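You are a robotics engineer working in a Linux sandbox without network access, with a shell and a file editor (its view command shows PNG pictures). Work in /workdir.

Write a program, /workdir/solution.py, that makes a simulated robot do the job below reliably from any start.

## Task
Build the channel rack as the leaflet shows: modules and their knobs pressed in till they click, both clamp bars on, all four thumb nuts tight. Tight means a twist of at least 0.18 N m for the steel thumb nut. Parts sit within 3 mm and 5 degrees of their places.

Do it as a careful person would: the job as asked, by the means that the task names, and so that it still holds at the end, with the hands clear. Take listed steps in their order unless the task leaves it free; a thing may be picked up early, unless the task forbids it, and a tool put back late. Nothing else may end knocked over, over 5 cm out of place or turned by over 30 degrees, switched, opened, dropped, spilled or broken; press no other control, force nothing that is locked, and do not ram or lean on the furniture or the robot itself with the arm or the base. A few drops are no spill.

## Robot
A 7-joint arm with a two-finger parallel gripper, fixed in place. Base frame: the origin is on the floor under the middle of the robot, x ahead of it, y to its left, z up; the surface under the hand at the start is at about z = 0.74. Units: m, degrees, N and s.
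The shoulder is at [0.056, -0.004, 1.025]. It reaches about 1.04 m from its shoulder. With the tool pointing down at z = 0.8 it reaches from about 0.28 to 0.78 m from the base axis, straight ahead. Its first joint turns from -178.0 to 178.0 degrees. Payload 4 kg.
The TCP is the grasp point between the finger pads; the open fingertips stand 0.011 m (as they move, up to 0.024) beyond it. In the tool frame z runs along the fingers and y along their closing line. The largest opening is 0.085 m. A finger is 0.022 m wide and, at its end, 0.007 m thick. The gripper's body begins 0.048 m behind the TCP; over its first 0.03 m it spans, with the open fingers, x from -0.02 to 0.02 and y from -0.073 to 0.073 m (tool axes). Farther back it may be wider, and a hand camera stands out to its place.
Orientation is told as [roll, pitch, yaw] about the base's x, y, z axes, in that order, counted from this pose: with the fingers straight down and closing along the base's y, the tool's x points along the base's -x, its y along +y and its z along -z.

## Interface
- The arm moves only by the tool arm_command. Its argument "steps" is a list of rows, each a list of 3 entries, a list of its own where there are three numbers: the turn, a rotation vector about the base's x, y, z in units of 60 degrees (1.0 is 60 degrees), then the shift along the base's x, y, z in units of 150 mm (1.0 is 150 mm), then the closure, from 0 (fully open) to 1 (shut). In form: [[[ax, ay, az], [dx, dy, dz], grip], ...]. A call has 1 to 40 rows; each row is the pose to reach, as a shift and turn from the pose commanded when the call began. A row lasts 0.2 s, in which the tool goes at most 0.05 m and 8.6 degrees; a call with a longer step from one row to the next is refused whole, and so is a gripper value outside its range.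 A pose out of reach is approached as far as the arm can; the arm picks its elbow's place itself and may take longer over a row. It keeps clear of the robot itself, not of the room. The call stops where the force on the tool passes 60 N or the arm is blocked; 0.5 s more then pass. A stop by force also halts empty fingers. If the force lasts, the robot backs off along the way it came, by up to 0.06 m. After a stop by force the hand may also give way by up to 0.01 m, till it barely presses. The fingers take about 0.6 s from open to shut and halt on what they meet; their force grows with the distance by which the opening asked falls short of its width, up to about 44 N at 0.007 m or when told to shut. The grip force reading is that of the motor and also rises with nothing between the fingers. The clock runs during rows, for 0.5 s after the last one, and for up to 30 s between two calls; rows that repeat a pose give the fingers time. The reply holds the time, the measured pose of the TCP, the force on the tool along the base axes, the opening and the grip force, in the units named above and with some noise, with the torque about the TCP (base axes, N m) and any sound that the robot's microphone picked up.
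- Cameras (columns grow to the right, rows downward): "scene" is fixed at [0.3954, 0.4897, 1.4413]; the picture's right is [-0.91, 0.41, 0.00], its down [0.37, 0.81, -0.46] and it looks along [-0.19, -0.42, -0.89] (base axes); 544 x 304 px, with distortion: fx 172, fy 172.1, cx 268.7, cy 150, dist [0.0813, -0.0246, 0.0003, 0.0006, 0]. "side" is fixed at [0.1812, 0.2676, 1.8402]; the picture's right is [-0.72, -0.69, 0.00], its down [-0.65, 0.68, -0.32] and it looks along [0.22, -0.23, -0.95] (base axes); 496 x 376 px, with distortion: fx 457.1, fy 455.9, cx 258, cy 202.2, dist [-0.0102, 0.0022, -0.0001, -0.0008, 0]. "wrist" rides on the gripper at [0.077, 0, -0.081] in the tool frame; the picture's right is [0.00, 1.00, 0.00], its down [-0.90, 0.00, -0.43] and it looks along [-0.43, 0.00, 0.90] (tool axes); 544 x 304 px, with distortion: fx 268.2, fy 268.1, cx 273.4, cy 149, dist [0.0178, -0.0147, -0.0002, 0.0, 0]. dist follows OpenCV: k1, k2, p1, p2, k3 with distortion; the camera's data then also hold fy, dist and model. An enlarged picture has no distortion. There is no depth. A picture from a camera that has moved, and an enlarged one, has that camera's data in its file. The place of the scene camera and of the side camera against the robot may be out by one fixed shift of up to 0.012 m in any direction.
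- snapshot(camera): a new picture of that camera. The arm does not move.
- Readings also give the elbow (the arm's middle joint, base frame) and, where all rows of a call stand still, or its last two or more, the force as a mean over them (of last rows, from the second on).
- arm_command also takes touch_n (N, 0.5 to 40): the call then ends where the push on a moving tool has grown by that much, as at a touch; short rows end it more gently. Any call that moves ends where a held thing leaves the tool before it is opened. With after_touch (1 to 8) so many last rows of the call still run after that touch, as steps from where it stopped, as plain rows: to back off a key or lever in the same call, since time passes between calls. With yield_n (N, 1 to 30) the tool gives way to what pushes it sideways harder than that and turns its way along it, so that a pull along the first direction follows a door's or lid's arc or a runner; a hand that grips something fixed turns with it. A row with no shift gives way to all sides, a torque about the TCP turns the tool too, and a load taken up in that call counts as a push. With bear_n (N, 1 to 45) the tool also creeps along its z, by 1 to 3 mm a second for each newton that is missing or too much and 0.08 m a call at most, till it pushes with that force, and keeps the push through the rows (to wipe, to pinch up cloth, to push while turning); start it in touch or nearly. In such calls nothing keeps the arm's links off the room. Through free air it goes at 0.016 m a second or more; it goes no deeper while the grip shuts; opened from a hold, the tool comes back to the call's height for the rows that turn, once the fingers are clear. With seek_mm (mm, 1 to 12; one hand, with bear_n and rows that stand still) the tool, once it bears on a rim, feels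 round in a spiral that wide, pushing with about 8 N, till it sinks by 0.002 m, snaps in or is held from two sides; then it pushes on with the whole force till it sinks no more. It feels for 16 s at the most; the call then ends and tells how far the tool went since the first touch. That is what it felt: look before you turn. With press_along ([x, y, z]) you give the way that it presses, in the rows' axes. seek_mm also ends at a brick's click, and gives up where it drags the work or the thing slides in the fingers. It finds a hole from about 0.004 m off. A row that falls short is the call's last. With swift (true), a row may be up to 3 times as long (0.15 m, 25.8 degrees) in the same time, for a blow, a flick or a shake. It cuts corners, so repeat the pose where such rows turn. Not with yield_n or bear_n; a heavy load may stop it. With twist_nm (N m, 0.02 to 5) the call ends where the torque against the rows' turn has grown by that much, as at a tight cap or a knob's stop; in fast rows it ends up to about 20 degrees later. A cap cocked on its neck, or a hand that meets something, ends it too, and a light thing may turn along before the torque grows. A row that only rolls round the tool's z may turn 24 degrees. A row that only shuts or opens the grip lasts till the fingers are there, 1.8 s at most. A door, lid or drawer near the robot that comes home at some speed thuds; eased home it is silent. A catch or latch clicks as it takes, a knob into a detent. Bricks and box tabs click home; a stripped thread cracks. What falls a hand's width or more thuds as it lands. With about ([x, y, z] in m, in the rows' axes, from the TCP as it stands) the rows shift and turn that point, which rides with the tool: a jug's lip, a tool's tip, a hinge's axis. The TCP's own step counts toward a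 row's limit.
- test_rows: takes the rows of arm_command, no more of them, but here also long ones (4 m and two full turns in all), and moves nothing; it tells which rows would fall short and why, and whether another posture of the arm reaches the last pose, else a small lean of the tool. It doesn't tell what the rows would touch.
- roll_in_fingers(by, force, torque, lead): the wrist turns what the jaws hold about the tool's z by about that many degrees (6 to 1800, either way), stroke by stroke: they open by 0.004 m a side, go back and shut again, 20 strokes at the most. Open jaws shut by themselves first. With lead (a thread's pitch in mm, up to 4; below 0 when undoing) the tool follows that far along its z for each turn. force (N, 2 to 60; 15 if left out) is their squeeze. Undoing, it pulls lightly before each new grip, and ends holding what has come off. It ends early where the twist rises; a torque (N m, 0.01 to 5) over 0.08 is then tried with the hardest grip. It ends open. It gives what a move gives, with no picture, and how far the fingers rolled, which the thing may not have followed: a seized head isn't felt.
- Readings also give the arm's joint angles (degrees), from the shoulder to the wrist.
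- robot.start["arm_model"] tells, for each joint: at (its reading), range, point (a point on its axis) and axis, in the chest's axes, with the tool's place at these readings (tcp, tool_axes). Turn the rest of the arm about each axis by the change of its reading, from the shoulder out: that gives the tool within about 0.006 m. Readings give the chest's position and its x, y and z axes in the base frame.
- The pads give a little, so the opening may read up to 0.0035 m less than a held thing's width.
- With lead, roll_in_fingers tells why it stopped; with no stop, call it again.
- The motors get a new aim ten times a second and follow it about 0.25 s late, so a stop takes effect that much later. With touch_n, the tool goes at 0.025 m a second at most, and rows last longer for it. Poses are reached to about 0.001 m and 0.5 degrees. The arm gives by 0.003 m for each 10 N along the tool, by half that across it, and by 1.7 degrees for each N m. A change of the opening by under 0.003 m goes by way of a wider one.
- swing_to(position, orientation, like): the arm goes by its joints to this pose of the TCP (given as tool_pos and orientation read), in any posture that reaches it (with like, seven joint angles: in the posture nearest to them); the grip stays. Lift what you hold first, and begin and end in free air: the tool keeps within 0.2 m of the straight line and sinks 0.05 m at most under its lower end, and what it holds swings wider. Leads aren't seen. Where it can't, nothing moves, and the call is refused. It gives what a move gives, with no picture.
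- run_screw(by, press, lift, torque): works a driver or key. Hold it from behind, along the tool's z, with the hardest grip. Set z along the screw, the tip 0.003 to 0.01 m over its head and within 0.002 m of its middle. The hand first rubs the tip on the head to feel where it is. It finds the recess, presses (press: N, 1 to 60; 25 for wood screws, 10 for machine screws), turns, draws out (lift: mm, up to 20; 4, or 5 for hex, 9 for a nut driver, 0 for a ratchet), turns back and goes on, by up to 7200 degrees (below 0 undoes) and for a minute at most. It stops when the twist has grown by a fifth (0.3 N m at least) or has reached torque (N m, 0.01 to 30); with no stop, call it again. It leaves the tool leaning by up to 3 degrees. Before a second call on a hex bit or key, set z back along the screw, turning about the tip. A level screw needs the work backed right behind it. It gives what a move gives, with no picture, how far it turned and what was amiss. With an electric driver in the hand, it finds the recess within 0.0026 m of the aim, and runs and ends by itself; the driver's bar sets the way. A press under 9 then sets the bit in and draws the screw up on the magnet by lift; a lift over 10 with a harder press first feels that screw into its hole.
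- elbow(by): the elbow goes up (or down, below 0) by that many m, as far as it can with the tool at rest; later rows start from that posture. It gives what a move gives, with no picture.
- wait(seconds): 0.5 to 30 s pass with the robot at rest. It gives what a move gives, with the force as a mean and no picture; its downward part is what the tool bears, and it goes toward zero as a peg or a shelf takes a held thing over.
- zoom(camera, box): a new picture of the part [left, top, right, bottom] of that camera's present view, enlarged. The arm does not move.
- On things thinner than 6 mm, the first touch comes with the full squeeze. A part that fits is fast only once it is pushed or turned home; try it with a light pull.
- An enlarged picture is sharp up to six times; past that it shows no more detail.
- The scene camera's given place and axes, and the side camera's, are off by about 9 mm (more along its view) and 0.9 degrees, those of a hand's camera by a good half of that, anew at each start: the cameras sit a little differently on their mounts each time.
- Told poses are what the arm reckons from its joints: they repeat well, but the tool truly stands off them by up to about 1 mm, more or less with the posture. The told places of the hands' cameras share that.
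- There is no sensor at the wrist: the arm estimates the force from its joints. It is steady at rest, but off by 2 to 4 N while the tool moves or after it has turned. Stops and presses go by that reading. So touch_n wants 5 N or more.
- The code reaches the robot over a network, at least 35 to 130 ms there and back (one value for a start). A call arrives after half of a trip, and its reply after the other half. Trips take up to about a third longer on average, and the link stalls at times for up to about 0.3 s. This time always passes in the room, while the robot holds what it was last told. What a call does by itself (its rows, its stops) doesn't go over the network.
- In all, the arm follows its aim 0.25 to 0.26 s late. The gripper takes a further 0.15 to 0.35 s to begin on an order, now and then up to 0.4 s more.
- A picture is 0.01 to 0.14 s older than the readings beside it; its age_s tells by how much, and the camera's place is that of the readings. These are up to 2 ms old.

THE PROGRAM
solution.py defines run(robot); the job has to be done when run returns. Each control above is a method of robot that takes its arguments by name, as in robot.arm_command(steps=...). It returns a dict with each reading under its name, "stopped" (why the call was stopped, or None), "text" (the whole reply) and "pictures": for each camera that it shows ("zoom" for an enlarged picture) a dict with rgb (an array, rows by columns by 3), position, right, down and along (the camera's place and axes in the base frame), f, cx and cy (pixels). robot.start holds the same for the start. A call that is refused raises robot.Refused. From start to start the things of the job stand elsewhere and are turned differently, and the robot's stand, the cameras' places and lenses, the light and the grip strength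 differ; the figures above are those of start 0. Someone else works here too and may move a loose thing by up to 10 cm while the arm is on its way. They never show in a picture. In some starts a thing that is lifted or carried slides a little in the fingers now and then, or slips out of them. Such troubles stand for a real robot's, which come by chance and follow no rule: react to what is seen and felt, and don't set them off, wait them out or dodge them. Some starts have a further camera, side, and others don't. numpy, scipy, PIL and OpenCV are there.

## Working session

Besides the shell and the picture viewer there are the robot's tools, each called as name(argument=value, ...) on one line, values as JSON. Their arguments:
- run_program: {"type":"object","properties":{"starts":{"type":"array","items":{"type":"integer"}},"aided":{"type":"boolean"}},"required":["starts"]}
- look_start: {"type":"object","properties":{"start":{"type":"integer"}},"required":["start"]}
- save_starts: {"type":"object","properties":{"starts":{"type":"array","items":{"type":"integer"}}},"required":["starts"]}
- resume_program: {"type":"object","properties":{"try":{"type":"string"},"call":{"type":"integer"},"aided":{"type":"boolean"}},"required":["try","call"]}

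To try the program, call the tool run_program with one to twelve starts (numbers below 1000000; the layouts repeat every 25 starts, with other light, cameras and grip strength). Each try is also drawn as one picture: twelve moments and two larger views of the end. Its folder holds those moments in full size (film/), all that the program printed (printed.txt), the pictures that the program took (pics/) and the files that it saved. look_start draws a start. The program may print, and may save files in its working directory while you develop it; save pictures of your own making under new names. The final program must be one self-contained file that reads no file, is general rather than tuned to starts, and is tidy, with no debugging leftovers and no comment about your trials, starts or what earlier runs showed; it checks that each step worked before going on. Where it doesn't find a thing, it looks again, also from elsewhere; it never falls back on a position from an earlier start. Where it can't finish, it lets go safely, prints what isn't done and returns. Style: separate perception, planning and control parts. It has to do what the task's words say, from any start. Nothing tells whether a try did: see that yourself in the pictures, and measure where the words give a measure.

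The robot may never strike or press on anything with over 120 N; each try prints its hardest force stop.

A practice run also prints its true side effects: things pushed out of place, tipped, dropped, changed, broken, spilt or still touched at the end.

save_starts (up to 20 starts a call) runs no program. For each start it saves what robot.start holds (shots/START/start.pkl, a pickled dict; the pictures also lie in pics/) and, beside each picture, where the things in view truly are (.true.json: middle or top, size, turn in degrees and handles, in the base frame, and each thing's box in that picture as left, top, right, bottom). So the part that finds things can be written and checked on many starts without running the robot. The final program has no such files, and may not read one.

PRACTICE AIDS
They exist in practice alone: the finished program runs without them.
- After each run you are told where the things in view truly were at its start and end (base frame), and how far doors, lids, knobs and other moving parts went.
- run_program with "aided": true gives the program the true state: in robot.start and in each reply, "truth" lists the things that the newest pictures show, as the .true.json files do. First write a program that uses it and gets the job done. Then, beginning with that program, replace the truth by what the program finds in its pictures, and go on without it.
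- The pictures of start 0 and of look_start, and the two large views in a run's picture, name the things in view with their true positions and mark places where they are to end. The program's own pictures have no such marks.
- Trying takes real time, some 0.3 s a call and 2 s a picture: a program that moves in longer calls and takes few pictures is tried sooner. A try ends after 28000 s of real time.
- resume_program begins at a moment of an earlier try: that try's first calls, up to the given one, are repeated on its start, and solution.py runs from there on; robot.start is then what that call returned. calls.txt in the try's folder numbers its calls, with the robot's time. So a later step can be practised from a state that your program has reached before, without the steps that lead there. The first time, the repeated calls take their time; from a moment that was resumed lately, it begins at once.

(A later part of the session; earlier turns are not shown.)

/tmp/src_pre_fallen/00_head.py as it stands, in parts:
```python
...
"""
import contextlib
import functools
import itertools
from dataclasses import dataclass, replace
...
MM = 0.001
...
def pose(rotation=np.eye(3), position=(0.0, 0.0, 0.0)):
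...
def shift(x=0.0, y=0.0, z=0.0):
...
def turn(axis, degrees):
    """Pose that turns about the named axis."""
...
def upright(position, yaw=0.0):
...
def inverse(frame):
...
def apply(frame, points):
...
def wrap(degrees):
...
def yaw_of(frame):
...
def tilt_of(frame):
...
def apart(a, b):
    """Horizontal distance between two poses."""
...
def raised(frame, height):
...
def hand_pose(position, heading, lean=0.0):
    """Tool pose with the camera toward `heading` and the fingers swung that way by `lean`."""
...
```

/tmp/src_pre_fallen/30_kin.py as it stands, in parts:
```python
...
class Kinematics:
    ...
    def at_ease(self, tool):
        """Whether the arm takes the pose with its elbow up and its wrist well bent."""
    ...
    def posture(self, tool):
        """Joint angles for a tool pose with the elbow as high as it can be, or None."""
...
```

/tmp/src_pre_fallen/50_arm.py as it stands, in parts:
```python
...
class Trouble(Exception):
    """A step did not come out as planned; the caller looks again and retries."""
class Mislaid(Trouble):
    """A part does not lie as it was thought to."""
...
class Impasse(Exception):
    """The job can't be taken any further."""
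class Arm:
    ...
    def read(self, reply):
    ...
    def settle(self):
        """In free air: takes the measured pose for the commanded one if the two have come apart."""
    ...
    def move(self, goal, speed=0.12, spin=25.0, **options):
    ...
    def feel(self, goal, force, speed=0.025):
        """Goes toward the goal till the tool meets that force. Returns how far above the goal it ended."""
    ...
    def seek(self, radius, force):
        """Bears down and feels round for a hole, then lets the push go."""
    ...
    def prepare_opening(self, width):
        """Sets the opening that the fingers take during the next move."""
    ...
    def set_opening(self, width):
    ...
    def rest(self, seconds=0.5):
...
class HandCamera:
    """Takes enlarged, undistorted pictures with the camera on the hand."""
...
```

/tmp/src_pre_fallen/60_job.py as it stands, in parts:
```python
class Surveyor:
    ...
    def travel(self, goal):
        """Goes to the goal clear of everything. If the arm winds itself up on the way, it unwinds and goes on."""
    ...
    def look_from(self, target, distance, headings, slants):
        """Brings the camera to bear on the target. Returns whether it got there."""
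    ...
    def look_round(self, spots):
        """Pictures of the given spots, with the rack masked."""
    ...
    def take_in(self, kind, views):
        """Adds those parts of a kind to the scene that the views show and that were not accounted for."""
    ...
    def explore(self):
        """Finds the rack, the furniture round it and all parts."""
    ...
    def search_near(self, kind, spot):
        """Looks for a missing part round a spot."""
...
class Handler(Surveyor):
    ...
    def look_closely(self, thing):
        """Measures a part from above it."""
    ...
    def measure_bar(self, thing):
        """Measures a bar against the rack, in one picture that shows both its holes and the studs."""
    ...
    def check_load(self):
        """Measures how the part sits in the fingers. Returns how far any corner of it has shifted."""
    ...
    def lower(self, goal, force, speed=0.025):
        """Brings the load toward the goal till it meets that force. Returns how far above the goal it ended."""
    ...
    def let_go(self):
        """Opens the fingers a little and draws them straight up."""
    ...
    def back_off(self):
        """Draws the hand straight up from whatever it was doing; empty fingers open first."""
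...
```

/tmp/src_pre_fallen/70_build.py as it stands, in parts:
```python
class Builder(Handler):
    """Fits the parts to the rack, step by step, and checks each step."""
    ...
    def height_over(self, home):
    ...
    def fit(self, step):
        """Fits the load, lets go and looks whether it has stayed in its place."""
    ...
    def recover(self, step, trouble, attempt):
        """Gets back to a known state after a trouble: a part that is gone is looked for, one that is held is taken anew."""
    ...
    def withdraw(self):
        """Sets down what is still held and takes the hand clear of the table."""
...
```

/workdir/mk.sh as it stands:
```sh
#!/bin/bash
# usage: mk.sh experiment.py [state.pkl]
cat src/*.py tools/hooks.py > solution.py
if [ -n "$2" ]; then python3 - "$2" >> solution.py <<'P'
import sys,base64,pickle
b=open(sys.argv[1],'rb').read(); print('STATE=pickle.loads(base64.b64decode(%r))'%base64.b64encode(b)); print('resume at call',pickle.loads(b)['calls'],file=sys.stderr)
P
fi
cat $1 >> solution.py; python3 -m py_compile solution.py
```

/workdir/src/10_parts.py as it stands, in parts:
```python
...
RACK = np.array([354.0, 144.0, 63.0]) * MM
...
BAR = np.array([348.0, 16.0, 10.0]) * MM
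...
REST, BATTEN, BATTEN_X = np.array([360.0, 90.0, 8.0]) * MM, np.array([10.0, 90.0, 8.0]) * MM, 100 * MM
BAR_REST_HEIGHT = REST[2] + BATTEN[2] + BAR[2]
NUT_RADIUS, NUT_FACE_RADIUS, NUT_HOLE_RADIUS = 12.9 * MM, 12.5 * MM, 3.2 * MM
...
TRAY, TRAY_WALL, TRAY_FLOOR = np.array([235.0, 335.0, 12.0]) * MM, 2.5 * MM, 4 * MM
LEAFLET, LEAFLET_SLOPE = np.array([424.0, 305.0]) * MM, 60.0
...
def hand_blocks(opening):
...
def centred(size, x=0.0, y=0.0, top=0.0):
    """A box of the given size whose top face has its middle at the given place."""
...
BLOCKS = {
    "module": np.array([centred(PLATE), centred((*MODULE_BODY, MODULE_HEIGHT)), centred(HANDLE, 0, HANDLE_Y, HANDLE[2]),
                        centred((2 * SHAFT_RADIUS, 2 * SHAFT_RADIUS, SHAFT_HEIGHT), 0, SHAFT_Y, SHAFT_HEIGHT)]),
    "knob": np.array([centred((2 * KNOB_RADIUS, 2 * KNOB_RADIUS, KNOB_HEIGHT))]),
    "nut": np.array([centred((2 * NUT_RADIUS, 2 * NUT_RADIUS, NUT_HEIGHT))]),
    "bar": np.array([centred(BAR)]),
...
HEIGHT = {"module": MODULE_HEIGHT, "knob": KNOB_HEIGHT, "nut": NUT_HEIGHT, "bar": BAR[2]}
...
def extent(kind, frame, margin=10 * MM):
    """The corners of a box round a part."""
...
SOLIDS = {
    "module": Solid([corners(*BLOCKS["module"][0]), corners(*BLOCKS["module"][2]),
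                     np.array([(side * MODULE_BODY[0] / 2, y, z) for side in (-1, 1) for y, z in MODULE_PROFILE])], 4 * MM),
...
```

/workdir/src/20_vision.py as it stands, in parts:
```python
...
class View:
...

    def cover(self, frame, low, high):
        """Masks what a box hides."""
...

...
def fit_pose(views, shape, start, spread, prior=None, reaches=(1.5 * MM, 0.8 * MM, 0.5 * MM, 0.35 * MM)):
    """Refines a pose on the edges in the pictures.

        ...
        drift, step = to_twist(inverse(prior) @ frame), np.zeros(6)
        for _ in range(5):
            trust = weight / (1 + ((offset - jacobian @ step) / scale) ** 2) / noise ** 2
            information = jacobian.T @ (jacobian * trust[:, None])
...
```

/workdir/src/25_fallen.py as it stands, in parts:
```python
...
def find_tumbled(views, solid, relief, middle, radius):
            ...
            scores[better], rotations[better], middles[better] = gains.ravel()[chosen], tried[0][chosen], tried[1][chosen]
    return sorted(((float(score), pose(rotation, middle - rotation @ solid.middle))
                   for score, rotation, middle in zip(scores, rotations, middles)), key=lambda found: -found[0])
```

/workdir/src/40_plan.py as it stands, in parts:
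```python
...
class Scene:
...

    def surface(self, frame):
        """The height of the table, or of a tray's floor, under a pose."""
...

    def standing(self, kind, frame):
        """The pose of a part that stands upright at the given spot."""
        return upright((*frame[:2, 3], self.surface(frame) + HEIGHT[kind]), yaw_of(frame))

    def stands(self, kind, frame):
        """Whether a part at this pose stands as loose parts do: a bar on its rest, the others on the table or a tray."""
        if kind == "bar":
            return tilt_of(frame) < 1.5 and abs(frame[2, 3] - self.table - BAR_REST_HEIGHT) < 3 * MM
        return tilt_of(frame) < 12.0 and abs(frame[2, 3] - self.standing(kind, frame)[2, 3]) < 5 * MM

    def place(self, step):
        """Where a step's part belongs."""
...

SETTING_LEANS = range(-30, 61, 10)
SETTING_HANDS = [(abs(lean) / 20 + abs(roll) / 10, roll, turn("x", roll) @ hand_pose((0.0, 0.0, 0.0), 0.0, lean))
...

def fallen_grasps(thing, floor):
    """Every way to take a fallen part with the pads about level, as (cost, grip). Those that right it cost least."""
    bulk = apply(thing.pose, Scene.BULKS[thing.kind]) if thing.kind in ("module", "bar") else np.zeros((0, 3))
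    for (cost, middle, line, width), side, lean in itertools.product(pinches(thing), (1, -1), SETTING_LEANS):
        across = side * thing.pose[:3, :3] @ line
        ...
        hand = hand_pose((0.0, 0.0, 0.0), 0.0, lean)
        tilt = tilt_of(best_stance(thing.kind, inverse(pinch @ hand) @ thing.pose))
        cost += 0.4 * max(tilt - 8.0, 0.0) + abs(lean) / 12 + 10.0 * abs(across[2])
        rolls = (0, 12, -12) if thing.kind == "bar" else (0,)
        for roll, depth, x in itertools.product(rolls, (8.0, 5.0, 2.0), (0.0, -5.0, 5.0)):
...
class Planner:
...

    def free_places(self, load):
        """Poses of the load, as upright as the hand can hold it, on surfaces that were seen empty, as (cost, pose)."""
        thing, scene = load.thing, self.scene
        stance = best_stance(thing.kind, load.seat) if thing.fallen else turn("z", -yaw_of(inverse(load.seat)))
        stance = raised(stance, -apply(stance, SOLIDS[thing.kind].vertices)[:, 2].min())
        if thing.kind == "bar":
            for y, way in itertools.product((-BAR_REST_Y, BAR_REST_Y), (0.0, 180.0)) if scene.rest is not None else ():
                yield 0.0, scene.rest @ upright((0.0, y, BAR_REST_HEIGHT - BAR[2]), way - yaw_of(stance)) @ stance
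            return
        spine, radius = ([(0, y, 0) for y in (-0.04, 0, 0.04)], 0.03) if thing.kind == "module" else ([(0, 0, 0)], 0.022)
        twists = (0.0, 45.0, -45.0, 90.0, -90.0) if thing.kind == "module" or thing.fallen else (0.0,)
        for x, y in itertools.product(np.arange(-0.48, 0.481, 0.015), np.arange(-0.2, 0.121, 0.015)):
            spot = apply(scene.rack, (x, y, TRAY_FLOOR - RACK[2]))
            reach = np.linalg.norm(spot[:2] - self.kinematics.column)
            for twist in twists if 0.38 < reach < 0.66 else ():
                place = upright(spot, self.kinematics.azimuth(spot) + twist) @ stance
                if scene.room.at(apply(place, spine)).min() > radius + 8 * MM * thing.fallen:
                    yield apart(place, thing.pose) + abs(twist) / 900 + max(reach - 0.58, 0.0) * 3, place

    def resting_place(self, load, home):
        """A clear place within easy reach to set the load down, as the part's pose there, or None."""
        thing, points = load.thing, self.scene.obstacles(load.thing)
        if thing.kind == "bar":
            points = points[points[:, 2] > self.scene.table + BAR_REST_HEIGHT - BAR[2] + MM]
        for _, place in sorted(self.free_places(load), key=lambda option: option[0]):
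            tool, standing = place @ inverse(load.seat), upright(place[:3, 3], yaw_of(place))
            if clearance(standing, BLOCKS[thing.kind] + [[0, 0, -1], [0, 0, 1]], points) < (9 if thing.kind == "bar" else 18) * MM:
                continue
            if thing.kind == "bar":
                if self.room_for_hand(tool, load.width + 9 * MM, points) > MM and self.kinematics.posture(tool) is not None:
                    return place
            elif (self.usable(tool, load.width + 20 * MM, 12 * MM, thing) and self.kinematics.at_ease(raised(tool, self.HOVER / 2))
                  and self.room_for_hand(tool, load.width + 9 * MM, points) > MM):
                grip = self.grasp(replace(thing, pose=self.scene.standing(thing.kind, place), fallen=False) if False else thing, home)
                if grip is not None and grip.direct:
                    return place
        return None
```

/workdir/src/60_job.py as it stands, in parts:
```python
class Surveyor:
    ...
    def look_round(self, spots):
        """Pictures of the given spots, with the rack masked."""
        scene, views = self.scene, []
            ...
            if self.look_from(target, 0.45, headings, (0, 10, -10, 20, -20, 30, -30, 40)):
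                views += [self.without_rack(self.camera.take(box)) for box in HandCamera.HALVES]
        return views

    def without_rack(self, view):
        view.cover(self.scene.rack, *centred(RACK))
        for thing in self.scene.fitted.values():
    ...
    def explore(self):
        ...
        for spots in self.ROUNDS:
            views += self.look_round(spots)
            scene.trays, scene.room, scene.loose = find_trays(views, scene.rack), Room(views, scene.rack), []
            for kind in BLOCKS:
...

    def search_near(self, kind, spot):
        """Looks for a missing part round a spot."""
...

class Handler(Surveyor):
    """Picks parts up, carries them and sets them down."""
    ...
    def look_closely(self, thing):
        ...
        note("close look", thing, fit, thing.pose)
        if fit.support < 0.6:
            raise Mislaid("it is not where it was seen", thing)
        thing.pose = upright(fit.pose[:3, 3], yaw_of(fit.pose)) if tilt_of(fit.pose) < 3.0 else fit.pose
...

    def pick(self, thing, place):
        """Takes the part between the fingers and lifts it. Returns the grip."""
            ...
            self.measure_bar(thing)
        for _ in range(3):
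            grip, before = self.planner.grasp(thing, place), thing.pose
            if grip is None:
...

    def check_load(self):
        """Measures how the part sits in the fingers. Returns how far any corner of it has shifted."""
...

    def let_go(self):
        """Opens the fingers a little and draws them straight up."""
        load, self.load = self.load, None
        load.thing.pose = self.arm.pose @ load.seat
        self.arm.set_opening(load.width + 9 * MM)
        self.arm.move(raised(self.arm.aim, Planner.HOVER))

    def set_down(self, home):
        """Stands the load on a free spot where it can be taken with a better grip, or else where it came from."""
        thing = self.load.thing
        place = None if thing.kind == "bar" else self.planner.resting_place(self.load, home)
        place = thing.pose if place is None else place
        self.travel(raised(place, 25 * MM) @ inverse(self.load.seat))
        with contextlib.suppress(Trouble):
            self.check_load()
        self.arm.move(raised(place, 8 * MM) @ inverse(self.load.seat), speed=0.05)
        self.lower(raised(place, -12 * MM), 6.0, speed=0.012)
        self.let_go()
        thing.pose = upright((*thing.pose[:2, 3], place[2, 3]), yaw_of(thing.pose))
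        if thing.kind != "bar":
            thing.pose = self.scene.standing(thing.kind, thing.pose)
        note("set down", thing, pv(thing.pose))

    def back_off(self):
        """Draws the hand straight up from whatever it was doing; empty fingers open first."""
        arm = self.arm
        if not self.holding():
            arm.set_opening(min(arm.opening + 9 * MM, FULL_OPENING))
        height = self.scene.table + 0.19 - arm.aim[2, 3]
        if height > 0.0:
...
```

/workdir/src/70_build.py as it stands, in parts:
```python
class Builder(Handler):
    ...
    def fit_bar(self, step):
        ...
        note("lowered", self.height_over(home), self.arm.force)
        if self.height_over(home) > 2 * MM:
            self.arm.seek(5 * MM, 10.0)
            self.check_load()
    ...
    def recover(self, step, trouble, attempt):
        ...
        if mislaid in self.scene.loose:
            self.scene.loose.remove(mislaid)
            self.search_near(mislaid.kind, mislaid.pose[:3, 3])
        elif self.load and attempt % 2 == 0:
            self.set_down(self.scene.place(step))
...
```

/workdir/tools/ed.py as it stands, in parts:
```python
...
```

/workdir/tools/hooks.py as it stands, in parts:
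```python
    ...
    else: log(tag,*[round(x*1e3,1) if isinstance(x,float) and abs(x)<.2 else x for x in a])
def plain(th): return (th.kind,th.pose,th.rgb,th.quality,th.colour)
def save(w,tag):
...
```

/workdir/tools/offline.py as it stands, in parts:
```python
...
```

```bash
cd /workdir && python3 - <<'EOF'
exec(open('/workdir/tools/ed.py').read())
sub('10_parts.py','BAR_REST_HEIGHT = REST[2] + BATTEN[2] + BAR[2]','BAR_REST_Y, BAR_REST_HEIGHT = 25 * MM, REST[2] + BATTEN[2] + BAR[2]')
cut('40_plan.py','    def resting_place',None,'''    def resting_place(self, load, home):
        """A clear place within easy reach to set the load down, as the part's pose there, or None."""
        thing, scene = load.thing, self.scene
        points = scene.obstacles(thing)
        column = BLOCKS[thing.kind] + [[0, 0, -1], [0, 0, 1]]
        for _, place in sorted(self.free_places(load), key=lambda option: option[0]):
            tool, stood = place @ inverse(load.seat), replace(thing, pose=scene.standing(thing.kind, place), fallen=False)
            if thing.kind == "bar":
                higher = points[points[:, 2] > stood.pose[2, 3] - BAR[2] / 2]
                if (clearance(stood.pose, column, higher) > 8 * MM and self.kinematics.posture(tool) is not None
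                        and self.room_for_hand(tool, load.width + 9 * MM, points) > 1.0 * MM):
                    return place
            elif (clearance(stood.pose, column, points) > 18 * MM and self.usable(tool, load.width + 20 * MM, 12 * MM, thing)
                  and self.kinematics.at_ease(raised(tool, self.HOVER / 2))):
                grip = self.grasp(stood, home)
                if grip is not None and grip.direct:
                    return place
        return None
''')
cut('40_plan.py','    def standing(self','    def place(self','''    def standing(self, kind, frame):
        """The pose of a part that stands as loose parts do at the given spot: a bar on its rest, the others upright."""
        height = self.table + BAR_REST_HEIGHT if kind == "bar" else self.surface(frame) + HEIGHT[kind]
        return upright((*frame[:2, 3], height), yaw_of(frame))

    def stands(self, kind, frame):
        slack, tilt = (3 * MM, 1.5) if kind == "bar" else (5 * MM, 12.0)
        return tilt_of(frame) < tilt and abs(frame[2, 3] - self.standing(kind, frame)[2, 3]) < slack

''')
sub('25_fallen.py','''    return sorted(((float(score), pose(rotation, middle - rotation @ solid.middle))
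                   for score, rotation, middle in zip(scores, rotations, middles)), key=lambda found: -found[0])
''','''    return sorted(((float(score), pose(rotation, middle - rotation @ solid.middle))
                   for score, rotation, middle in zip(scores, rotations, middles)), key=lambda found: -found[0])


def measure_tumbled(kind, views, relief, guess):
    """The score and pose of a part that lies any way up near the guess. A bar is the same either way up."""
    solid = SOLIDS[kind]
    score, frame = find_tumbled(views, solid, relief, apply(guess, solid.middle), 15 * MM + 0.2 * solid.size.max())[0]
    middle = apply(frame, solid.middle)[None]
    views = [view for view in views if not relief.hides(middle, view.eye)[0]]
    frame = fit_pose(views, solid, frame, (2, 2, 2, 4, 4, 4), reaches=(1.2 * MM, 0.8 * MM, 0.6 * MM)).pose if views else frame
    if kind == "bar" and frame[2, 2] < 0.0:
        frame = frame @ shift(z=-BAR[2]) @ turn("x", 180.0)
    return score, frame
''')
# ---- control
cut('60_job.py','    def search_near','class Handler','''    def examine(self, kind, guess):
        """Looks closely at a pose from several sides. Returns the part that lies there, or None."""
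        middle, views = apply(guess, SOLIDS[kind].middle), []
        azimuth, distance = self.kinematics.azimuth(middle), 0.21 + 0.4 * SOLIDS[kind].size.max()
        for heading, slant in ((80, 38), (0, 20), (0, -30), (-80, 38)):
            if self.look_from(middle, distance, azimuth + heading + np.array([0, 25, -25]), slant * np.array([1, 0.7, 0.4, 0])):
                views.append(self.without_leaflet(self.camera.frame(extent(kind, guess, 25 * MM))))
        if len(views) < 2:
            return None
        score, frame = measure_tumbled(kind, views, self.scene.relief(), guess)
        note("examined", kind, len(views), score, pv(frame), tilt_of(frame))
        if score < 0.5:
            return None
        return Thing(kind, frame, paint(views, frame, PAINT_SPOTS[kind])[0], score, fallen=not self.scene.stands(kind, frame))

    def find_missing(self, kind, views, middles):
        """Finds the missing parts of a kind that the views show round the given points, however they lie."""
        scene, known = self.scene, len(self.scene.loose)
        self.take_in(kind, [self.without_rack(view) for view in views])
        for thing in scene.loose[known:]:
            scene.loose.remove(thing)
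            seen = self.examine(kind, thing.pose)
            scene.loose.append(replace(seen, colour=thing.colour) if seen and seen.fallen else thing)
        if not scene.unaccounted(kind):
            return
        views, relief = [self.without_leaflet(view) for view in views], scene.relief()
        guesses = [found for middle in middles
                   for found in find_tumbled(showing(views, np.eye(4), [middle]), SOLIDS[kind], relief, middle, 0.25)]
        guesses = distinct([(score, frame @ shift(*SOLIDS[kind].middle)) for score, frame in guesses], 35 * MM)
        note("guesses", [(round(score, 2), pv(frame)[:3].round(), round(tilt_of(frame))) for score, frame in guesses[:5]])
        for score, frame in guesses[:5]:
            wanted = scene.unaccounted(kind)
            seen = self.examine(kind, frame @ shift(*-SOLIDS[kind].middle)) if wanted and score > 0.35 else None
            if seen and (seen.fallen or not any(wanted)):
                scene.loose.append(replace(seen, colour=wanted[0]))
            elif seen:
                scene.loose += name_colours([seen], wanted)

    def find_again(self, thing):
        """Looks for a part round the spot where it was last known to be."""
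        self.scene.loose.remove(thing)
        target = np.r_[thing.pose[:2, 3], self.scene.table + HEIGHT[thing.kind]]
        azimuth, views = self.kinematics.azimuth(target), []
        for distance, turns in ((0.33, (0, 30, -30)), (0.36, (70, 45, 20)), (0.36, (-70, -45, -20))):
            if self.look_from(target, distance, azimuth + np.array(turns), (10, 20, 0, -10, 30, 40)):
                views += [self.camera.take(box) for box in (HandCamera.WHOLE, HandCamera.MIDDLE)]
        if views:
            self.find_missing(thing.kind, views, [target])

    def locate(self, step):
        """The loose part for a step. If none is known, it looks over the whole table again."""
        scene, views = self.scene, []
        for spots in self.ROUNDS + (None,):
            things = [thing for thing in scene.loose if (thing.kind, thing.colour) == (step.kind, step.colour)]
            if things:
                return min(things, key=lambda thing: apart(thing.pose, scene.place(step)) + thing.fallen)
            if spots:
                views += self.look_round(spots)
                self.find_missing(step.kind, views, apply(scene.rack, [(x, y, -RACK[2]) for x, y in spots]))
        raise Impasse("it is nowhere to be seen")


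''')
sub('60_job.py','''        """Pictures of the given spots, with the rack masked."""''','''        """Pictures of the given spots."""''')
sub('60_job.py','''views += [self.without_rack(self.camera.take(box)) for box in HandCamera.HALVES]''','''views += [self.camera.take(box) for box in HandCamera.HALVES]''')
sub('60_job.py','''            views += self.look_round(spots)
            scene.trays''','''            views += [self.without_rack(view) for view in self.look_round(spots)]
            scene.trays''')
sub('60_job.py','''    def without_rack(self, view):
        view.cover''','''    def without_leaflet(self, view):
        view = view.copy()
        if self.scene.leaflet is not None:
            view.cover(self.scene.leaflet, *centred((*LEAFLET, 0.0), y=LEAFLET[1] / 2))
        return view

    def without_rack(self, view):
        view = view.copy()
        view.cover''')
sub('20_vision.py','''    def cover(self, frame''','''    def copy(self):
        """The same view with a mask of its own."""
        other = copy.copy(self)
        other.clear = self.clear.copy()
        return other

    def cover(self, frame''')
sub('00_head.py','import contextlib\n','import contextlib\nimport copy\n')
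cut('60_job.py','    def pick(self','    def check_load','''    def hover(self, thing, place):
        """Chooses a grip and brings the open fingers over it. A standing part is measured once more from there."""
        if thing.kind == "bar" and not thing.fallen:
            self.measure_bar(thing)
        for _ in range(3):
            grip, before = self.planner.grasp(thing, place), thing.pose
            if grip is None:
                raise Mislaid("there is no way to grasp it", thing)
            self.arm.prepare_opening(grip.width + Planner.GAP)
            with self.planner.trying(grip.tool):
                self.travel(raised(grip.tool, Planner.HOVER))
            if not thing.fallen:
                self.look_closely(thing)
            if apart(before, thing.pose) < 5 * MM:
                break
        return replace(grip, tool=thing.pose @ inverse(before) @ grip.tool)

    def pick(self, thing, place):
        """Takes the part between the fingers and lifts it. Returns the grip."""
        arm, grip = self.arm, self.hover(thing, place)
        arm.move(raised(grip.tool, (50 if thing.fallen else 26) * MM))
        with self.planner.trying(grip.tool):
            if arm.feel(grip.tool, 7.0) > 3 * MM:
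                raise Mislaid("the fingers met something", thing)
            arm.set_opening(0.0)
            if arm.opening < grip.width - 3 * MM:
                raise Mislaid("the fingers missed it", thing)
            if arm.opening > grip.width + 1.2 * MM:
                raise Mislaid("the fingers caught something else", thing)
        x, _, z = apply(inverse(arm.pose), grip.tool[:3, 3])
        self.load = Load(thing, shift(x, 0.0, z) @ grip.seat, grip.width)
        note("gripped", thing, pv(self.load.seat), arm.opening, tilt_of(grip.tool @ turn("x", 180)))
        if not arm.move(raised(arm.aim, 25 * MM), speed=0.06):
            raise Trouble("it did not come along")
        return grip

''')
sub('60_job.py','''        if fit.support < 0.6:
            raise Trouble("it is not seen in the fingers")''','''        if fit.support < (0.45 if load.thing.kind in ("knob", "bar") else 0.6):
            raise Trouble("it is not seen in the fingers")''')
cut('60_job.py','    def let_go','    def back_off','''    def let_go(self):
        """Opens the fingers a little and draws them away: straight up, or first backward from a part that may settle."""
        load, self.load = self.load, None
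        load.thing.pose = self.arm.pose @ load.seat
        self.arm.set_opening(load.width + 9 * MM)
        if load.thing.fallen:
            self.arm.move(self.arm.aim @ shift(z=-25 * MM), speed=0.04)
        self.arm.move(raised(self.arm.aim, Planner.HOVER))

    def set_down(self, home):
        """Stands the load on a free spot where it can be taken with a better grip, or else where it came from."""
        thing = self.load.thing
        place = None if thing.kind == "bar" and not thing.fallen else self.planner.resting_place(self.load, home)
        note("resting place", None if place is None else pv(place))
        place = thing.pose if place is None else place
        self.travel(raised(place, 25 * MM) @ inverse(self.load.seat))
        if not thing.fallen:
            with contextlib.suppress(Trouble):
                self.check_load()
        self.arm.move(raised(place, 12 * MM) @ inverse(self.load.seat), speed=0.05)
        self.lower(raised(place, -12 * MM), 6.0, speed=0.012)
        self.let_go()
        note("set down", thing, pv(thing.pose))
        if thing.fallen:
            self.find_again(thing)
        else:
            thing.pose = self.scene.standing(thing.kind, thing.pose)

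''')
sub('70_build.py','''        for _ in range(3):
            if self.pick''','''        for _ in range(5):
            if self.pick''')
sub('70_build.py','''            self.scene.loose.remove(mislaid)
            self.search_near(mislaid.kind, mislaid.pose[:3, 3])
        elif self.load and attempt % 2 == 0:''','''            self.find_again(mislaid)
        elif self.load and (self.load.thing.fallen or attempt % 2 == 0):''')
sub('70_build.py','''        if self.height_over(home) > 2 * MM:
            self.arm.seek(5''','''        if self.height_over(home) > 7 * MM:
            self.arm.seek(5''')
sub('70_build.py','''        if self.height_over(home) > 2 * MM:
            raise Trouble("it does not go onto the studs")''','''        if self.height_over(home) > 7 * MM:
            raise Trouble("it does not go onto the studs")''')
EOF
cat > exp11.py <<'EOF'


def run(robot):
  try:
    w=Builder(Tap(robot)); w.explore(); sc=w.scene; arm=w.arm; K=w.kinematics; save(w,'survey')
    rng=np.random.default_rng(int(abs(sc.rack[0,3])*1e4))
    def steps(kind): return [s for s in STEPS if s.kind==kind]
    todo=[steps('nut')[0],steps('knob')[0],steps('module')[0],steps('nut')[1],steps('knob')[1],steps('module')[1],steps('nut')[2],steps('bar')[0]]
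    for n,step in enumerate(todo):
      try:
        th=w.locate(step); w.pick(th,sc.place(step))
        if step.kind=='bar':
            place=sc.rack@upright((rng.uniform(-.05,.05),rng.uniform(-.14,.0),.02),rng.uniform(-10,10))
            if abs(wrap(yaw_of(place)-yaw_of(th.pose)))>90: place=place@turn('z',180)
            if abs(wrap(yaw_of(place@inverse(w.load.seat))-yaw_of(arm.aim)))>90: place=place@turn('z',180)
            w.travel(raised(place,.03)@inverse(w.load.seat))
        else:
            place=w.planner.resting_place(w.load,sc.place(step))
            tool=raised(place,rng.uniform(.03,.05))@inverse(w.load.seat)
            w.travel(tool)
            tilt=rng.uniform(40,55)
            arm.move(tool@turn('y',-tilt) if rng.random()<.5 and step.kind!='module' else tool@turn('x',tilt*rng.choice([-1,1])))
        th.pose=arm.pose@w.load.seat
        arm.set_opening(0.06); arm.rest(1.0); w.load=None; arm.move(raised(arm.aim,.06))
        log('DROP',step,pv(th.pose))
        save(w,f'drop{n}')
        w.find_again(th)
        for k in range(5):
            c=[t for t in sc.loose if t.fallen]
            log('TRUTH',[(t['name'],t['centre'],t.get('tilt')) for t in DEV.reply.get('truth',[]) if step.colour in t['name'] and step.kind in t['name']])
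            if not c: break
            save(w,f'fallen{n}_{k}')
            try:
                w.pick(c[0],sc.place(step)); w.set_down(sc.place(step))
            except Trouble as e:
                log('TROUBLE',step,e); w.recover(step,e,1)
        log('RESULT',step,'missing' if sc.unaccounted(step.kind) else 'fallen' if c else 'ok')
        for t in c: sc.loose.remove(t)
      except (Trouble,Impasse) as e:
        log('TROUBLE',step,e); w.load=None; w.back_off()
    w.withdraw()
  except Exception as e:
    log(traceback.format_exc()); print(repr(e))
EOF
sed -i 's/def plain(th): return (th.kind,th.pose,th.rgb,th.quality,th.colour)/def plain(th): return (th.kind,th.pose,th.rgb,th.quality,th.colour,th.fallen)/' tools/hooks.py
./mk.sh exp11.py
cat > /tmp/t8.py <<'EOF'
exec(open('/workdir/tools/drops.py').read())
D=drops()+real_drops()
for i in (1,11,13,21,22,25,32,33,0):
    d=D[i]; w=state(d['run'],d['tag']); sc=w.scene; kind=d['step'].kind
    K=pickle.load(open(f'/tmp/fall_{i}.pkl','rb')); T=K[2 if i==22 else 0][1]
    if i==33: T=sc.rack@upright((0.02,-0.088,-0.053),0)
    sc.loose=[t for t in sc.loose if apart(t.pose,T)>.02]
    if i==33: sc.loose.remove([t for t in sc.loose if t.kind=='bar'][0])
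    th=Thing(kind,T,np.zeros(3),1,d['step'].colour,True); sc.loose.append(th)
    t0=time.time(); g=w.planner.grasp(th,sc.place(d['step'])); t1=time.time()
    if g is None: print(i,kind,'no grasp',round(tilt_of(T)),t1-t0); continue
    p=w.planner.resting_place(Load(th,g.seat,g.width),sc.place(d['step']))
    print(i,kind,'tilt',round(tilt_of(T)),'w',g.width,'lean',round(tilt_of(g.tool@turn('x',180))),w.kinematics.posture(g.tool),'->',None if p is None else (round(tilt_of(p)),w.kinematics.posture(p@inverse(g.seat))),round(t1-t0,1),round(time.time()-t1,1))
EOF
python3 /tmp/t8.py
```

```text
1 module tilt 83 w 0.024 lean 20 [-73.91  44.24   0.    98.17 -21.45  51.27 -48.08] -> (3, array([ -61.03,   58.34,   40.  ,  120.15, -101.81,   90.68,  164.2 ])) 1.8 0.3
11 module tilt 87 w 0.024 lean 10 [-62.67  71.37   0.    31.75   7.93  83.81  30.93] -> (17, array([-99.25,  54.55,   0.  , 103.22, -98.32,  53.99, 154.39])) 1.5 0.3
13 module tilt 80 w 0.053 lean 10 [ -39.1    42.65   20.     85.66   -4.74   51.09 -163.07] -> None 4.8 0.2
21 module tilt 48 w 0.012 lean 10 [ 5.52 53.67  0.   59.67 10.52 69.   77.58] -> None 5.2 0.2
22 module tilt 85 w 0.024 lean 20 [-23.9   42.22   0.    88.66 -17.83  62.73 -41.12] -> None 2.4 0.2
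25 knob tilt 78 w 0.02 lean 0 [ -48.43   42.6     0.    102.16    0.     35.24 -149.72] -> None 1.5 1.4
32 nut tilt 73 w 0.0258 lean 10 [ -17.51   44.85    0.     76.78   -4.32   48.99 -158.33] -> (3, array([ -44.17,   63.11,   20.  ,  107.81, -106.61,   73.38,  162.93])) 4.9 0.5
33 bar no grasp 0 0.6913106441497803
0 module tilt 10 w 0.024 lean 7 [-39.53  37.52   0.    96.33   0.88  53.14 -84.81] -> (3, array([-53.04,  45.18,   0.  ,  81.84,   0.72,  62.96,   3.3 ])) 7.0 0.2
```

```bash
cd /workdir && cat > /tmp/t9.py <<'EOF'
exec(open('/workdir/tools/drops.py').read())
D=drops()+real_drops()
for i in (13,21,22,25):
    d=D[i]; w=state(d['run'],d['tag']); sc=w.scene; kind=d['step'].kind; P=w.planner
    K=pickle.load(open(f'/tmp/fall_{i}.pkl','rb')); T=K[2 if i==22 else 0][1]
    sc.loose=[t for t in sc.loose if apart(t.pose,T)>.02]
    th=Thing(kind,T,np.zeros(3),1,d['step'].colour,True); sc.loose.append(th)
    g=P.grasp(th,sc.place(d['step'])); load=Load(th,g.seat,g.width)
    C=sorted(P.free_places(load),key=lambda o:o[0]); pts=sc.obstacles(th); col=BLOCKS[kind]+[[0,0,-1],[0,0,1]]
    st=np.array([[clearance(sc.standing(kind,p),col,pts)>.018,w.kinematics.posture(p@inverse(g.seat)) is not None,w.kinematics.at_ease(raised(p@inverse(g.seat),.04)),clearance(p@inverse(g.seat),hand_blocks(g.width+.02),pts)>.012] for _,p in C]).reshape(-1,4)
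    print(i,len(C),st.sum(0),st.all(1).sum(),[round(float(x),3) for x in (sc.room.radius.max(),)], (sc.room.radius>.03).sum(), (sc.room.radius>.038).sum())
    cv2.imwrite('/workdir/view/a.png',(sc.room.radius*5000).clip(0,255).astype(np.uint8)[::-1])
EOF
python3 /tmp/t9.py
```

```text
13 1 [0 1 1 0] 0 [0.124] 26005 19914
21 0 [0. 0. 0. 0.] 0 [0.123] 19678 13341
22 0 [0. 0. 0. 0.] 0 [0.123] 19678 13341
25 175 [162 125 110   0] 0 [0.123] 19678 13341
```

View /workdir/view/a.png

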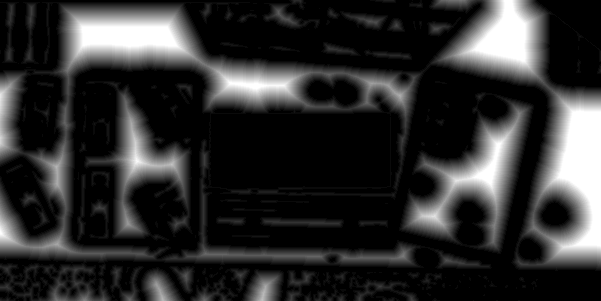

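```bash
cd /workdir && python3 - <<'EOF'
exec(open('/workdir/tools/ed.py').read())
cut('40_plan.py','SETTING_LEANS = ','def fallen_grasps','''LEANS = np.arange(-30.0, 61.0, 10.0)
SELF_RIGHTING = 26.0  # a part that is set down with no more tilt than this stands up by itself


def stances(thing, seat):
    """The attitudes in which a hand that heads along x can set down a fallen part, as (cost, pose), best first.

    A part that is held by its top and bottom can only be put down as it lay; a bar can be rolled over.
    """
    sideways = abs(seat[1, 2]) > 0.7
    up = (thing.pose @ inverse(seat))[2, :3] if sideways else seat[:3, 2]
    exact = np.degrees(np.arctan2(up[0], -up[2]))
    roll = -45.0 * np.sign(seat[1, 2]) if sideways and thing.kind == "bar" else 0.0
    leans = np.r_[np.clip(exact, LEANS[0], LEANS[-1]), [] if sideways or thing.kind == "bar" else LEANS]
    options = []
    for lean in leans:
        attitude = pose((turn("x", roll) @ hand_pose((0.0, 0.0, 0.0), 0.0, lean) @ seat)[:3, :3])
        tilt = tilt_of(attitude)
        options.append((0.25 * tilt + 12.0 * (tilt > SELF_RIGHTING) + 0.2 * max(abs(lean - 10.0) - 30.0, 0.0), attitude))
    options.sort(key=lambda option: option[0])
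    return [option for option in options if option[0] < options[0][0] + 6.0]


''')
sub('40_plan.py','''        tilt = tilt_of(best_stance(thing.kind, inverse(pinch @ hand) @ thing.pose))
        cost += 0.4 * max(tilt - 8.0, 0.0) + abs(lean) / 12 + 10.0 * abs(across[2])
''','''        cost += stances(thing, inverse(pinch @ hand) @ thing.pose)[0][0] + abs(lean) / 20 + 10.0 * abs(across[2])
''')
sub('40_plan.py','(1, -1), SETTING_LEANS)','(1, -1), LEANS)')
cut('40_plan.py','    def surface(self','    def standing(self','''    def on_tray(self, point):
        return any((np.abs(apply(inverse(tray), point)[:2]) < TRAY[:2] / 2).all() for tray in self.trays)

    def surface(self, frame):
        """The height of the table, or of a tray's floor, under a pose."""
        return self.table + TRAY_FLOOR * self.on_tray(frame[:3, 3])

''')
cut('40_plan.py','    def free_places','    def resting_place','''    def free_places(self, load):
        """Poses of the load, as upright as the hand can hold it, on a tray or the plain table, as (cost, pose)."""
        thing, scene = load.thing, self.scene
        attitudes = stances(thing, load.seat) if thing.fallen else [(0.0, turn("z", -yaw_of(inverse(load.seat))))]
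        attitudes = [(cost, raised(attitude, -apply(attitude, SOLIDS[thing.kind].vertices)[:, 2].min()))
                     for cost, attitude in attitudes]
        if thing.kind == "bar":
            attitude = turn("z", -yaw_of(attitudes[0][1])) @ attitudes[0][1]
            for y, way in itertools.product((-BAR_REST_Y, BAR_REST_Y), (0.0, 180.0)) if scene.rest is not None else ():
                yield 0.0, scene.rest @ upright((0.0, y, BAR_REST_HEIGHT - BAR[2]), way) @ attitude
            return
        spine, radius = ([(0, y, 0) for y in (-0.04, 0, 0.04)], 0.03) if thing.kind == "module" else ([(0, 0, 0)], 0.022)
        twists = (0.0, 45.0, -45.0, 90.0, -90.0) if thing.kind == "module" or thing.fallen else (0.0,)
        for x, y in itertools.product(np.arange(-0.54, 0.541, 0.02), np.arange(-0.2, 0.201, 0.02)):
            spot = apply(scene.rack, (x, y, TRAY_FLOOR - RACK[2]))
            reach, on_tray = np.linalg.norm(spot[:2] - self.kinematics.column), scene.on_tray(spot)
            if not 0.38 < reach < 0.7 or not (on_tray or scene.room.at(spot[None])[0] > radius):
                continue
            for twist, (cost, attitude) in itertools.product(twists, attitudes):
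                place = upright(spot, self.kinematics.azimuth(spot) + twist) @ attitude
                if on_tray or scene.room.at(apply(place, spine)).min() > radius:
                    yield cost / 30 + apart(place, thing.pose) + abs(twist) / 900 + max(reach - 0.58, 0.0) * 3, place

''')
sub('40_plan.py','''            elif (clearance(stood.pose, column, points) > 18 * MM and self.usable(tool, load.width + 20 * MM, 12 * MM, thing)
                  and self.kinematics.at_ease(raised(tool, self.HOVER / 2))):''','''            elif (clearance(stood.pose, column, nearby(points, place[:3, 3], 0.1)) > 15 * MM
                  and clearance(tool, hand_blocks(load.width + 12 * MM), nearby(points, place[:3, 3], 0.35)) > 8 * MM
                  and all(self.kinematics.at_ease(raised(tool, height)) for height in (0.0, self.HOVER))):''')
EOF
python3 /tmp/t8.py
```

```text
1 module tilt 83 w 0.024 lean 60 [-89.15  67.07   0.    76.49 -38.87  87.33 151.43] -> (0, array([-49.08,  57.64,   0.  ,  58.6 ,  -1.14,  86.43,  -2.65])) 1.8 0.3
11 module tilt 87 w 0.024 lean 10 [-62.67  71.37   0.    31.75   7.93  83.81  30.93] -> (17, array([-95.86,  54.  ,   0.  , 105.4 , -98.94,  54.44, 156.34])) 1.4 0.7
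13 module tilt 80 w 0.053 lean 10 [ -39.1    42.65   20.     85.66   -4.74   51.09 -163.07] -> (90, array([-75.24,  59.48,   0.  ,  56.93,  -0.01,  63.59,   2.49])) 4.8 0.4
21 module tilt 48 w 0.012 lean 10 [ 5.52 53.67  0.   59.67 10.52 69.   77.58] -> (0, array([-22.35,  68.31,   0.  ,  42.94, -35.67,  85.15, 118.67])) 4.5 1.3
22 module tilt 85 w 0.024 lean 60 [-35.53  67.97   0.    60.02 -34.74 102.44 149.35] -> (0, array([24.96, 60.24,  0.  , 53.66, -1.21, 90.83, -2.63])) 2.2 0.5
25 knob tilt 78 w 0.02 lean 60 [ -80.44   63.42    0.    137.44 -125.87   71.1  -160.54] -> (0, array([-45.08,  64.07,   0.  ,  53.84,   0.03,  80.38,   0.1 ])) 0.9 0.5
32 nut tilt 73 w 0.0258 lean 60 [ -14.8    48.5    20.    124.26 -141.34   60.95  160.11] -> (0, array([-30.28,  62.5 ,   0.  ,  55.63,   0.03,  75.24,   0.1 ])) 4.4 0.5
33 bar no grasp 0 0.6176049709320068
0 module tilt 10 w 0.024 lean 7 [-39.53  37.52   0.    96.33   0.88  53.14 -84.81] -> (0, array([-47.77,  43.76,   0.  ,  84.61,   0.57,  59.02,   3.44])) 6.7 0.3
```

```bash
cd /workdir && python3 - <<'EOF'
exec(open('/workdir/tools/ed.py').read())
sub('40_plan.py','''def stances(''','''def lean_cost(lean):
    return abs(lean) / 30 + 0.2 * max(abs(lean - 10.0) - 30.0, 0.0)


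def stances(''')
sub('40_plan.py','+ 0.2 * max(abs(lean - 10.0) - 30.0, 0.0), attitude))','+ lean_cost(lean), attitude))')
sub('40_plan.py','[0][0] + abs(lean) / 20 + 10.0','[0][0] + lean_cost(lean) + 10.0')
EOF
python3 /tmp/t8.py; ./mk.sh exp11.py
```

```text
1 module tilt 83 w 0.024 lean 60 [-89.15  67.07   0.    76.49 -38.87  87.33 151.43] -> (0, array([-49.08,  57.64,   0.  ,  58.6 ,  -1.14,  86.43,  -2.65])) 1.6 0.3
11 module tilt 87 w 0.024 lean 10 [-62.67  71.37   0.    31.75   7.93  83.81  30.93] -> (17, array([-95.86,  54.  ,   0.  , 105.4 , -98.94,  54.44, 156.34])) 1.3 0.6
13 module tilt 80 w 0.053 lean 10 [ -39.1    42.65   20.     85.66   -4.74   51.09 -163.07] -> (90, array([-75.24,  59.48,   0.  ,  56.93,  -0.01,  63.59,   2.49])) 4.5 0.4
21 module tilt 48 w 0.012 lean 40 [  18.63   64.54    0.     49.34   36.68   84.96 -121.  ] -> (0, array([17.89, 57.53,  0.  , 54.41,  0.02, 76.33,  0.11])) 4.4 0.3
22 module tilt 85 w 0.024 lean 60 [-35.53  67.97   0.    60.02 -34.74 102.44 149.35] -> (0, array([24.96, 60.24,  0.  , 53.66, -1.21, 90.83, -2.63])) 2.1 0.5
25 knob tilt 78 w 0.02 lean 50 [ -89.56   56.43  -20.    136.33 -139.51   44.23 -153.94] -> (0, array([-45.07,  75.5 ,   0.  ,  31.49,   0.05, 101.31,   0.1 ])) 0.9 0.5
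32 nut tilt 73 w 0.0258 lean 20 [ -19.52   40.29    0.     89.74  -13.46   31.93 -148.57] -> (0, array([-55.61,  57.2 ,   0.  , 108.47, -98.47,  49.87, 162.25])) 4.2 0.8
33 bar no grasp 0 0.6225442886352539
0 module tilt 10 w 0.024 lean 7 [-39.53  37.52   0.    96.33   0.88  53.14 -84.81] -> (0, array([-47.77,  43.76,   0.  ,  84.61,   0.57,  59.02,   3.44])) 6.5 0.3
```

run_program(starts=[100,101,103,104], aided=true)

```text
start 100: the program ran to its end; ended at 1156 s after 427 calls; force stops 0; side effects: none; picture: runs/033_start100/film.png
truly, at the start (base frame, m): rack case middle [0.483, -0.045, 0.785], turned -91.0 degrees; clamp bar middle [0.319, -0.05, 0.761], turned -90.0 degrees; clamp bar middle [0.369, -0.05, 0.761], turned -90.0 degrees; white power module middle [0.501, -0.333, 0.781], turned -14.0 degrees; red preamp module middle [0.378, 0.207, 0.781], turned -90.0 degrees; yellow gate module middle [0.54, 0.28, 0.781], turned -90.0 degrees; blue equaliser module middle [0.516, 0.448, 0.777], turned 88.0 degrees; orange compressor module middle [0.662, 0.207, 0.78], turned 96.0 degrees; purple delay module middle [0.617, 0.103, 0.777], turned 179.0 degrees; green output module middle [0.378, 0.332, 0.781], turned 127.0 degrees; red knob middle [0.45, -0.484, 0.753], turned -99.0 degrees; yellow knob middle [0.267, -0.333, 0.749], turned 17.0 degrees; blue knob middle [0.397, -0.551, 0.749], turned 27.0 degrees; orange knob middle [0.488, -0.556, 0.749], turned 32.0 degrees; purple knob middle [0.303, -0.542, 0.749], turned -107.0 degrees; green knob middle [0.686, -0.319, 0.749], turned -1.0 degrees
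truly, at the end (base frame, m): rack case middle [0.483, -0.045, 0.785], turned -91.0 degrees; clamp bar middle [0.319, -0.05, 0.761], turned -90.0 degrees; clamp bar middle [0.355, -0.087, 0.761], turned -85.0 degrees; white power module middle [0.513, -0.3, 0.781], turned -112.0 degrees; red preamp module middle [0.359, 0.226, 0.764], turned -68.0 degrees; yellow gate module middle [0.54, 0.28, 0.781], turned -90.0 degrees; blue equaliser module middle [0.516, 0.448, 0.777], turned 88.0 degrees; orange compressor module middle [0.662, 0.207, 0.78], turned 96.0 degrees; purple delay module middle [0.617, 0.103, 0.777], turned 179.0 degrees; green output module middle [0.378, 0.332, 0.781], turned 126.0 degrees; red knob middle [0.428, -0.442, 0.753], turned -71.0 degrees; yellow knob middle [0.408, -0.357, 0.753], turned -27.0 degrees; blue knob middle [0.397, -0.551, 0.749], turned 27.0 degrees; orange knob middle [0.488, -0.556, 0.749], turned 32.0 degrees; purple knob middle [0.303, -0.542, 0.749], turned -107.0 degrees; green knob middle [0.686, -0.319, 0.749], turned -1.0 degrees

start 101: the program ran to its end; ended at 197 s after 92 calls; force stops 0; side effects: mr preamp knob is still touched; picture: runs/033_start101/film.png
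truly, at the start (base frame, m): rack case middle [0.459, -0.395, 0.785], turned -138.0 degrees; clamp bar middle [0.334, -0.26, 0.761], turned -136.0 degrees; clamp bar middle [0.369, -0.296, 0.761], turned -136.0 degrees; white power module middle [0.289, -0.673, 0.781], turned -37.0 degrees; red preamp module middle [0.518, -0.099, 0.781], turned 48.0 degrees; yellow gate module middle [0.755, -0.147, 0.781], turned 61.0 degrees; blue equaliser module middle [0.657, -0.024, 0.781], turned -135.0 degrees; orange compressor module middle [0.62, -0.204, 0.781], turned 27.0 degrees; purple delay module middle [0.844, -0.046, 0.777], turned -121.0 degrees; green output module middle [0.605, -0.076, 0.781], turned -135.0 degrees; red knob middle [0.412, -0.806, 0.749], turned -141.0 degrees; yellow knob middle [0.399, -0.614, 0.749], turned 22.0 degrees; blue knob middle [0.165, -0.588, 0.753], turned 133.0 degrees; orange knob middle [0.199, -0.316, 0.749], turned -34.0 degrees; purple knob middle [0.159, -0.415, 0.753], turned 94.0 degrees; green knob middle [0.179, -0.444, 0.753], turned 110.0 degrees
truly, at the end (base frame, m): rack case middle [0.459, -0.395, 0.785], turned -138.0 degrees; clamp bar middle [0.334, -0.26, 0.761], turned -136.0 degrees; clamp bar middle [0.369, -0.296, 0.761], turned -136.0 degrees; white power module middle [0.289, -0.673, 0.781], turned -37.0 degrees; red preamp module middle [0.518, -0.099, 0.781], turned 48.0 degrees; yellow gate module middle [0.755, -0.147, 0.781], turned 61.0 degrees; blue equaliser module middle [0.657, -0.024, 0.781], turned -135.0 degrees; orange compressor module middle [0.62, -0.204, 0.781], turned 27.0 degrees; purple delay module middle [0.844, -0.046, 0.777], turned -121.0 degrees; green output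 module middle [0.605, -0.076, 0.781], turned -135.0 degrees; red knob middle [0.412, -0.806, 0.774], turned -142.0 degrees; yellow knob middle [0.399, -0.614, 0.749], turned 22.0 degrees; blue knob middle [0.165, -0.588, 0.753], turned 133.0 degrees; orange knob middle [0.199, -0.316, 0.749], turned -34.0 degrees; purple knob middle [0.159, -0.415, 0.753], turned 94.0 degrees; green knob middle [0.179, -0.444, 0.753], turned 110.0 degrees
ValueError('matmul: Input operand 1 does not have enough dimensions (has 0, gufunc core with signature (n?,k),(k,m?)->(n?,m?) requires 1)')

start 103: the program ran to its end; ended at 1110 s after 433 calls; force stops 0; side effects: none; picture: runs/033_start103/film.png
truly, at the start (base frame, m): rack case middle [0.585, -0.144, 0.785], turned -89.0 degrees; clamp bar middle [0.419, -0.15, 0.761], turned -90.0 degrees; clamp bar middle [0.469, -0.15, 0.761], turned -90.0 degrees; white power module middle [0.653, -0.428, 0.781], turned -102.0 degrees; red preamp module middle [0.49, 0.382, 0.777], turned -63.0 degrees; yellow gate module middle [0.655, 0.361, 0.777], turned -96.0 degrees; blue equaliser module middle [0.478, 0.253, 0.781], turned -90.0 degrees; orange compressor module middle [0.668, 0.124, 0.781], turned -55.0 degrees; purple delay module middle [0.64, 0.253, 0.781], turned -90.0 degrees; green output module middle [0.453, 0.118, 0.781], turned -63.0 degrees; red knob middle [0.68, -0.528, 0.753], turned 179.0 degrees; yellow knob middle [0.361, -0.553, 0.749], turned 35.0 degrees; blue knob middle [0.395, -0.606, 0.749], turned 7.0 degrees; orange knob middle [0.467, -0.659, 0.749], turned 61.0 degrees; purple knob middle [0.467, -0.487, 0.753], turned -7.0 degrees; green knob middle [0.703, -0.182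, 0.749], turned -91.0 degrees
truly, at the end (base frame, m): rack case middle [0.585, -0.144, 0.785], turned -89.0 degrees; clamp bar middle [0.419, -0.15, 0.761], turned -90.0 degrees; clamp bar middle [0.469, -0.151, 0.761], turned 90.0 degrees; white power module middle [0.612, 0.151, 0.781], turned -61.0 degrees; red preamp module middle [0.772, -0.049, 0.78], turned -3.0 degrees; yellow gate module middle [0.655, 0.361, 0.777], turned -96.0 degrees; blue equaliser module middle [0.478, 0.253, 0.781], turned -90.0 degrees; orange compressor module middle [0.668, 0.122, 0.781], turned -53.0 degrees; purple delay module middle [0.64, 0.253, 0.781], turned -90.0 degrees; green output module middle [0.453, 0.118, 0.781], turned -63.0 degrees; red knob middle [0.54, -0.458, 0.753], turned -163.0 degrees; yellow knob middle [0.421, -0.538, 0.753], turned -38.0 degrees; blue knob middle [0.395, -0.606, 0.749], turned 7.0 degrees; orange knob middle [0.467, -0.659, 0.749], turned 61.0 degrees; purple knob middle [0.467, -0.487, 0.753], turned -7.0 degrees; green knob middle [0.703, -0.182, 0.749], turned -91.0 degrees

start 104: the program ran to its end; ended at 1457 s after 531 calls; force stops 0; side effects: none; picture: runs/033_start104/film.png
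truly, at the start (base frame, m): rack case middle [0.442, -0.379, 0.785], turned -135.0 degrees; clamp bar middle [0.332, -0.261, 0.761], turned -135.0 degrees; clamp bar middle [0.367, -0.296, 0.761], turned -135.0 degrees; white power module middle [0.138, -0.779, 0.777], turned 47.0 degrees; red preamp module middle [0.552, -0.114, 0.781], turned -137.0 degrees; yellow gate module middle [0.716, -0.182, 0.781], turned -137.0 degrees; blue equaliser module middle [0.751, 0.032, 0.777], turned -13.0 degrees; orange compressor module middle [0.663, -0.232, 0.781], turned -137.0 degrees; purple delay module middle [0.769, -0.133, 0.781], turned -137.0 degrees; green output module middle [0.606, -0.064, 0.781], turned -137.0 degrees; red knob middle [0.188, -0.53, 0.753], turned -89.0 degrees; yellow knob middle [0.527, -0.466, 0.749], turned -45.0 degrees; blue knob middle [0.135, -0.404, 0.749], turned 148.0 degrees; orange knob middle [0.316, -0.61, 0.753], turned 121.0 degrees; purple knob middle [0.244, -0.63, 0.753], turned 84.0 degrees; green knob middle [0.246, -0.542, 0.753], turned 28.0 degrees
truly, at the end (base frame, m): rack case middle [0.443, -0.379, 0.785], turned -135.0 degrees; clamp bar middle [0.332, -0.261, 0.761], turned -135.0 degrees; clamp bar middle [0.367, -0.297, 0.761], turned -135.0 degrees; white power module middle [-0.003, -0.504, 0.762], turned -56.0 degrees; red preamp module middle [0.645, 0.002, 0.789], turned -58.0 degrees; yellow gate module middle [0.716, -0.182, 0.781], turned -137.0 degrees; blue equaliser module middle [0.751, 0.032, 0.777], turned -13.0 degrees; orange compressor module middle [0.663, -0.232, 0.781], turned -137.0 degrees; purple delay module middle [0.769, -0.133, 0.781], turned -137.0 degrees; green output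 module middle [0.599, -0.069, 0.781], turned -136.0 degrees; red knob middle [0.254, -0.535, 0.753], turned -151.0 degrees; yellow knob middle [0.168, -0.452, 0.753], turned -76.0 degrees; blue knob middle [0.135, -0.404, 0.749], turned 148.0 degrees; orange knob middle [0.316, -0.61, 0.753], turned 121.0 degrees; purple knob middle [0.244, -0.63, 0.753], turned 84.0 degrees; green knob middle [0.279, -0.55, 0.753], turned 43.0 degrees
ValueError('list.remove(x): x not in list')
```

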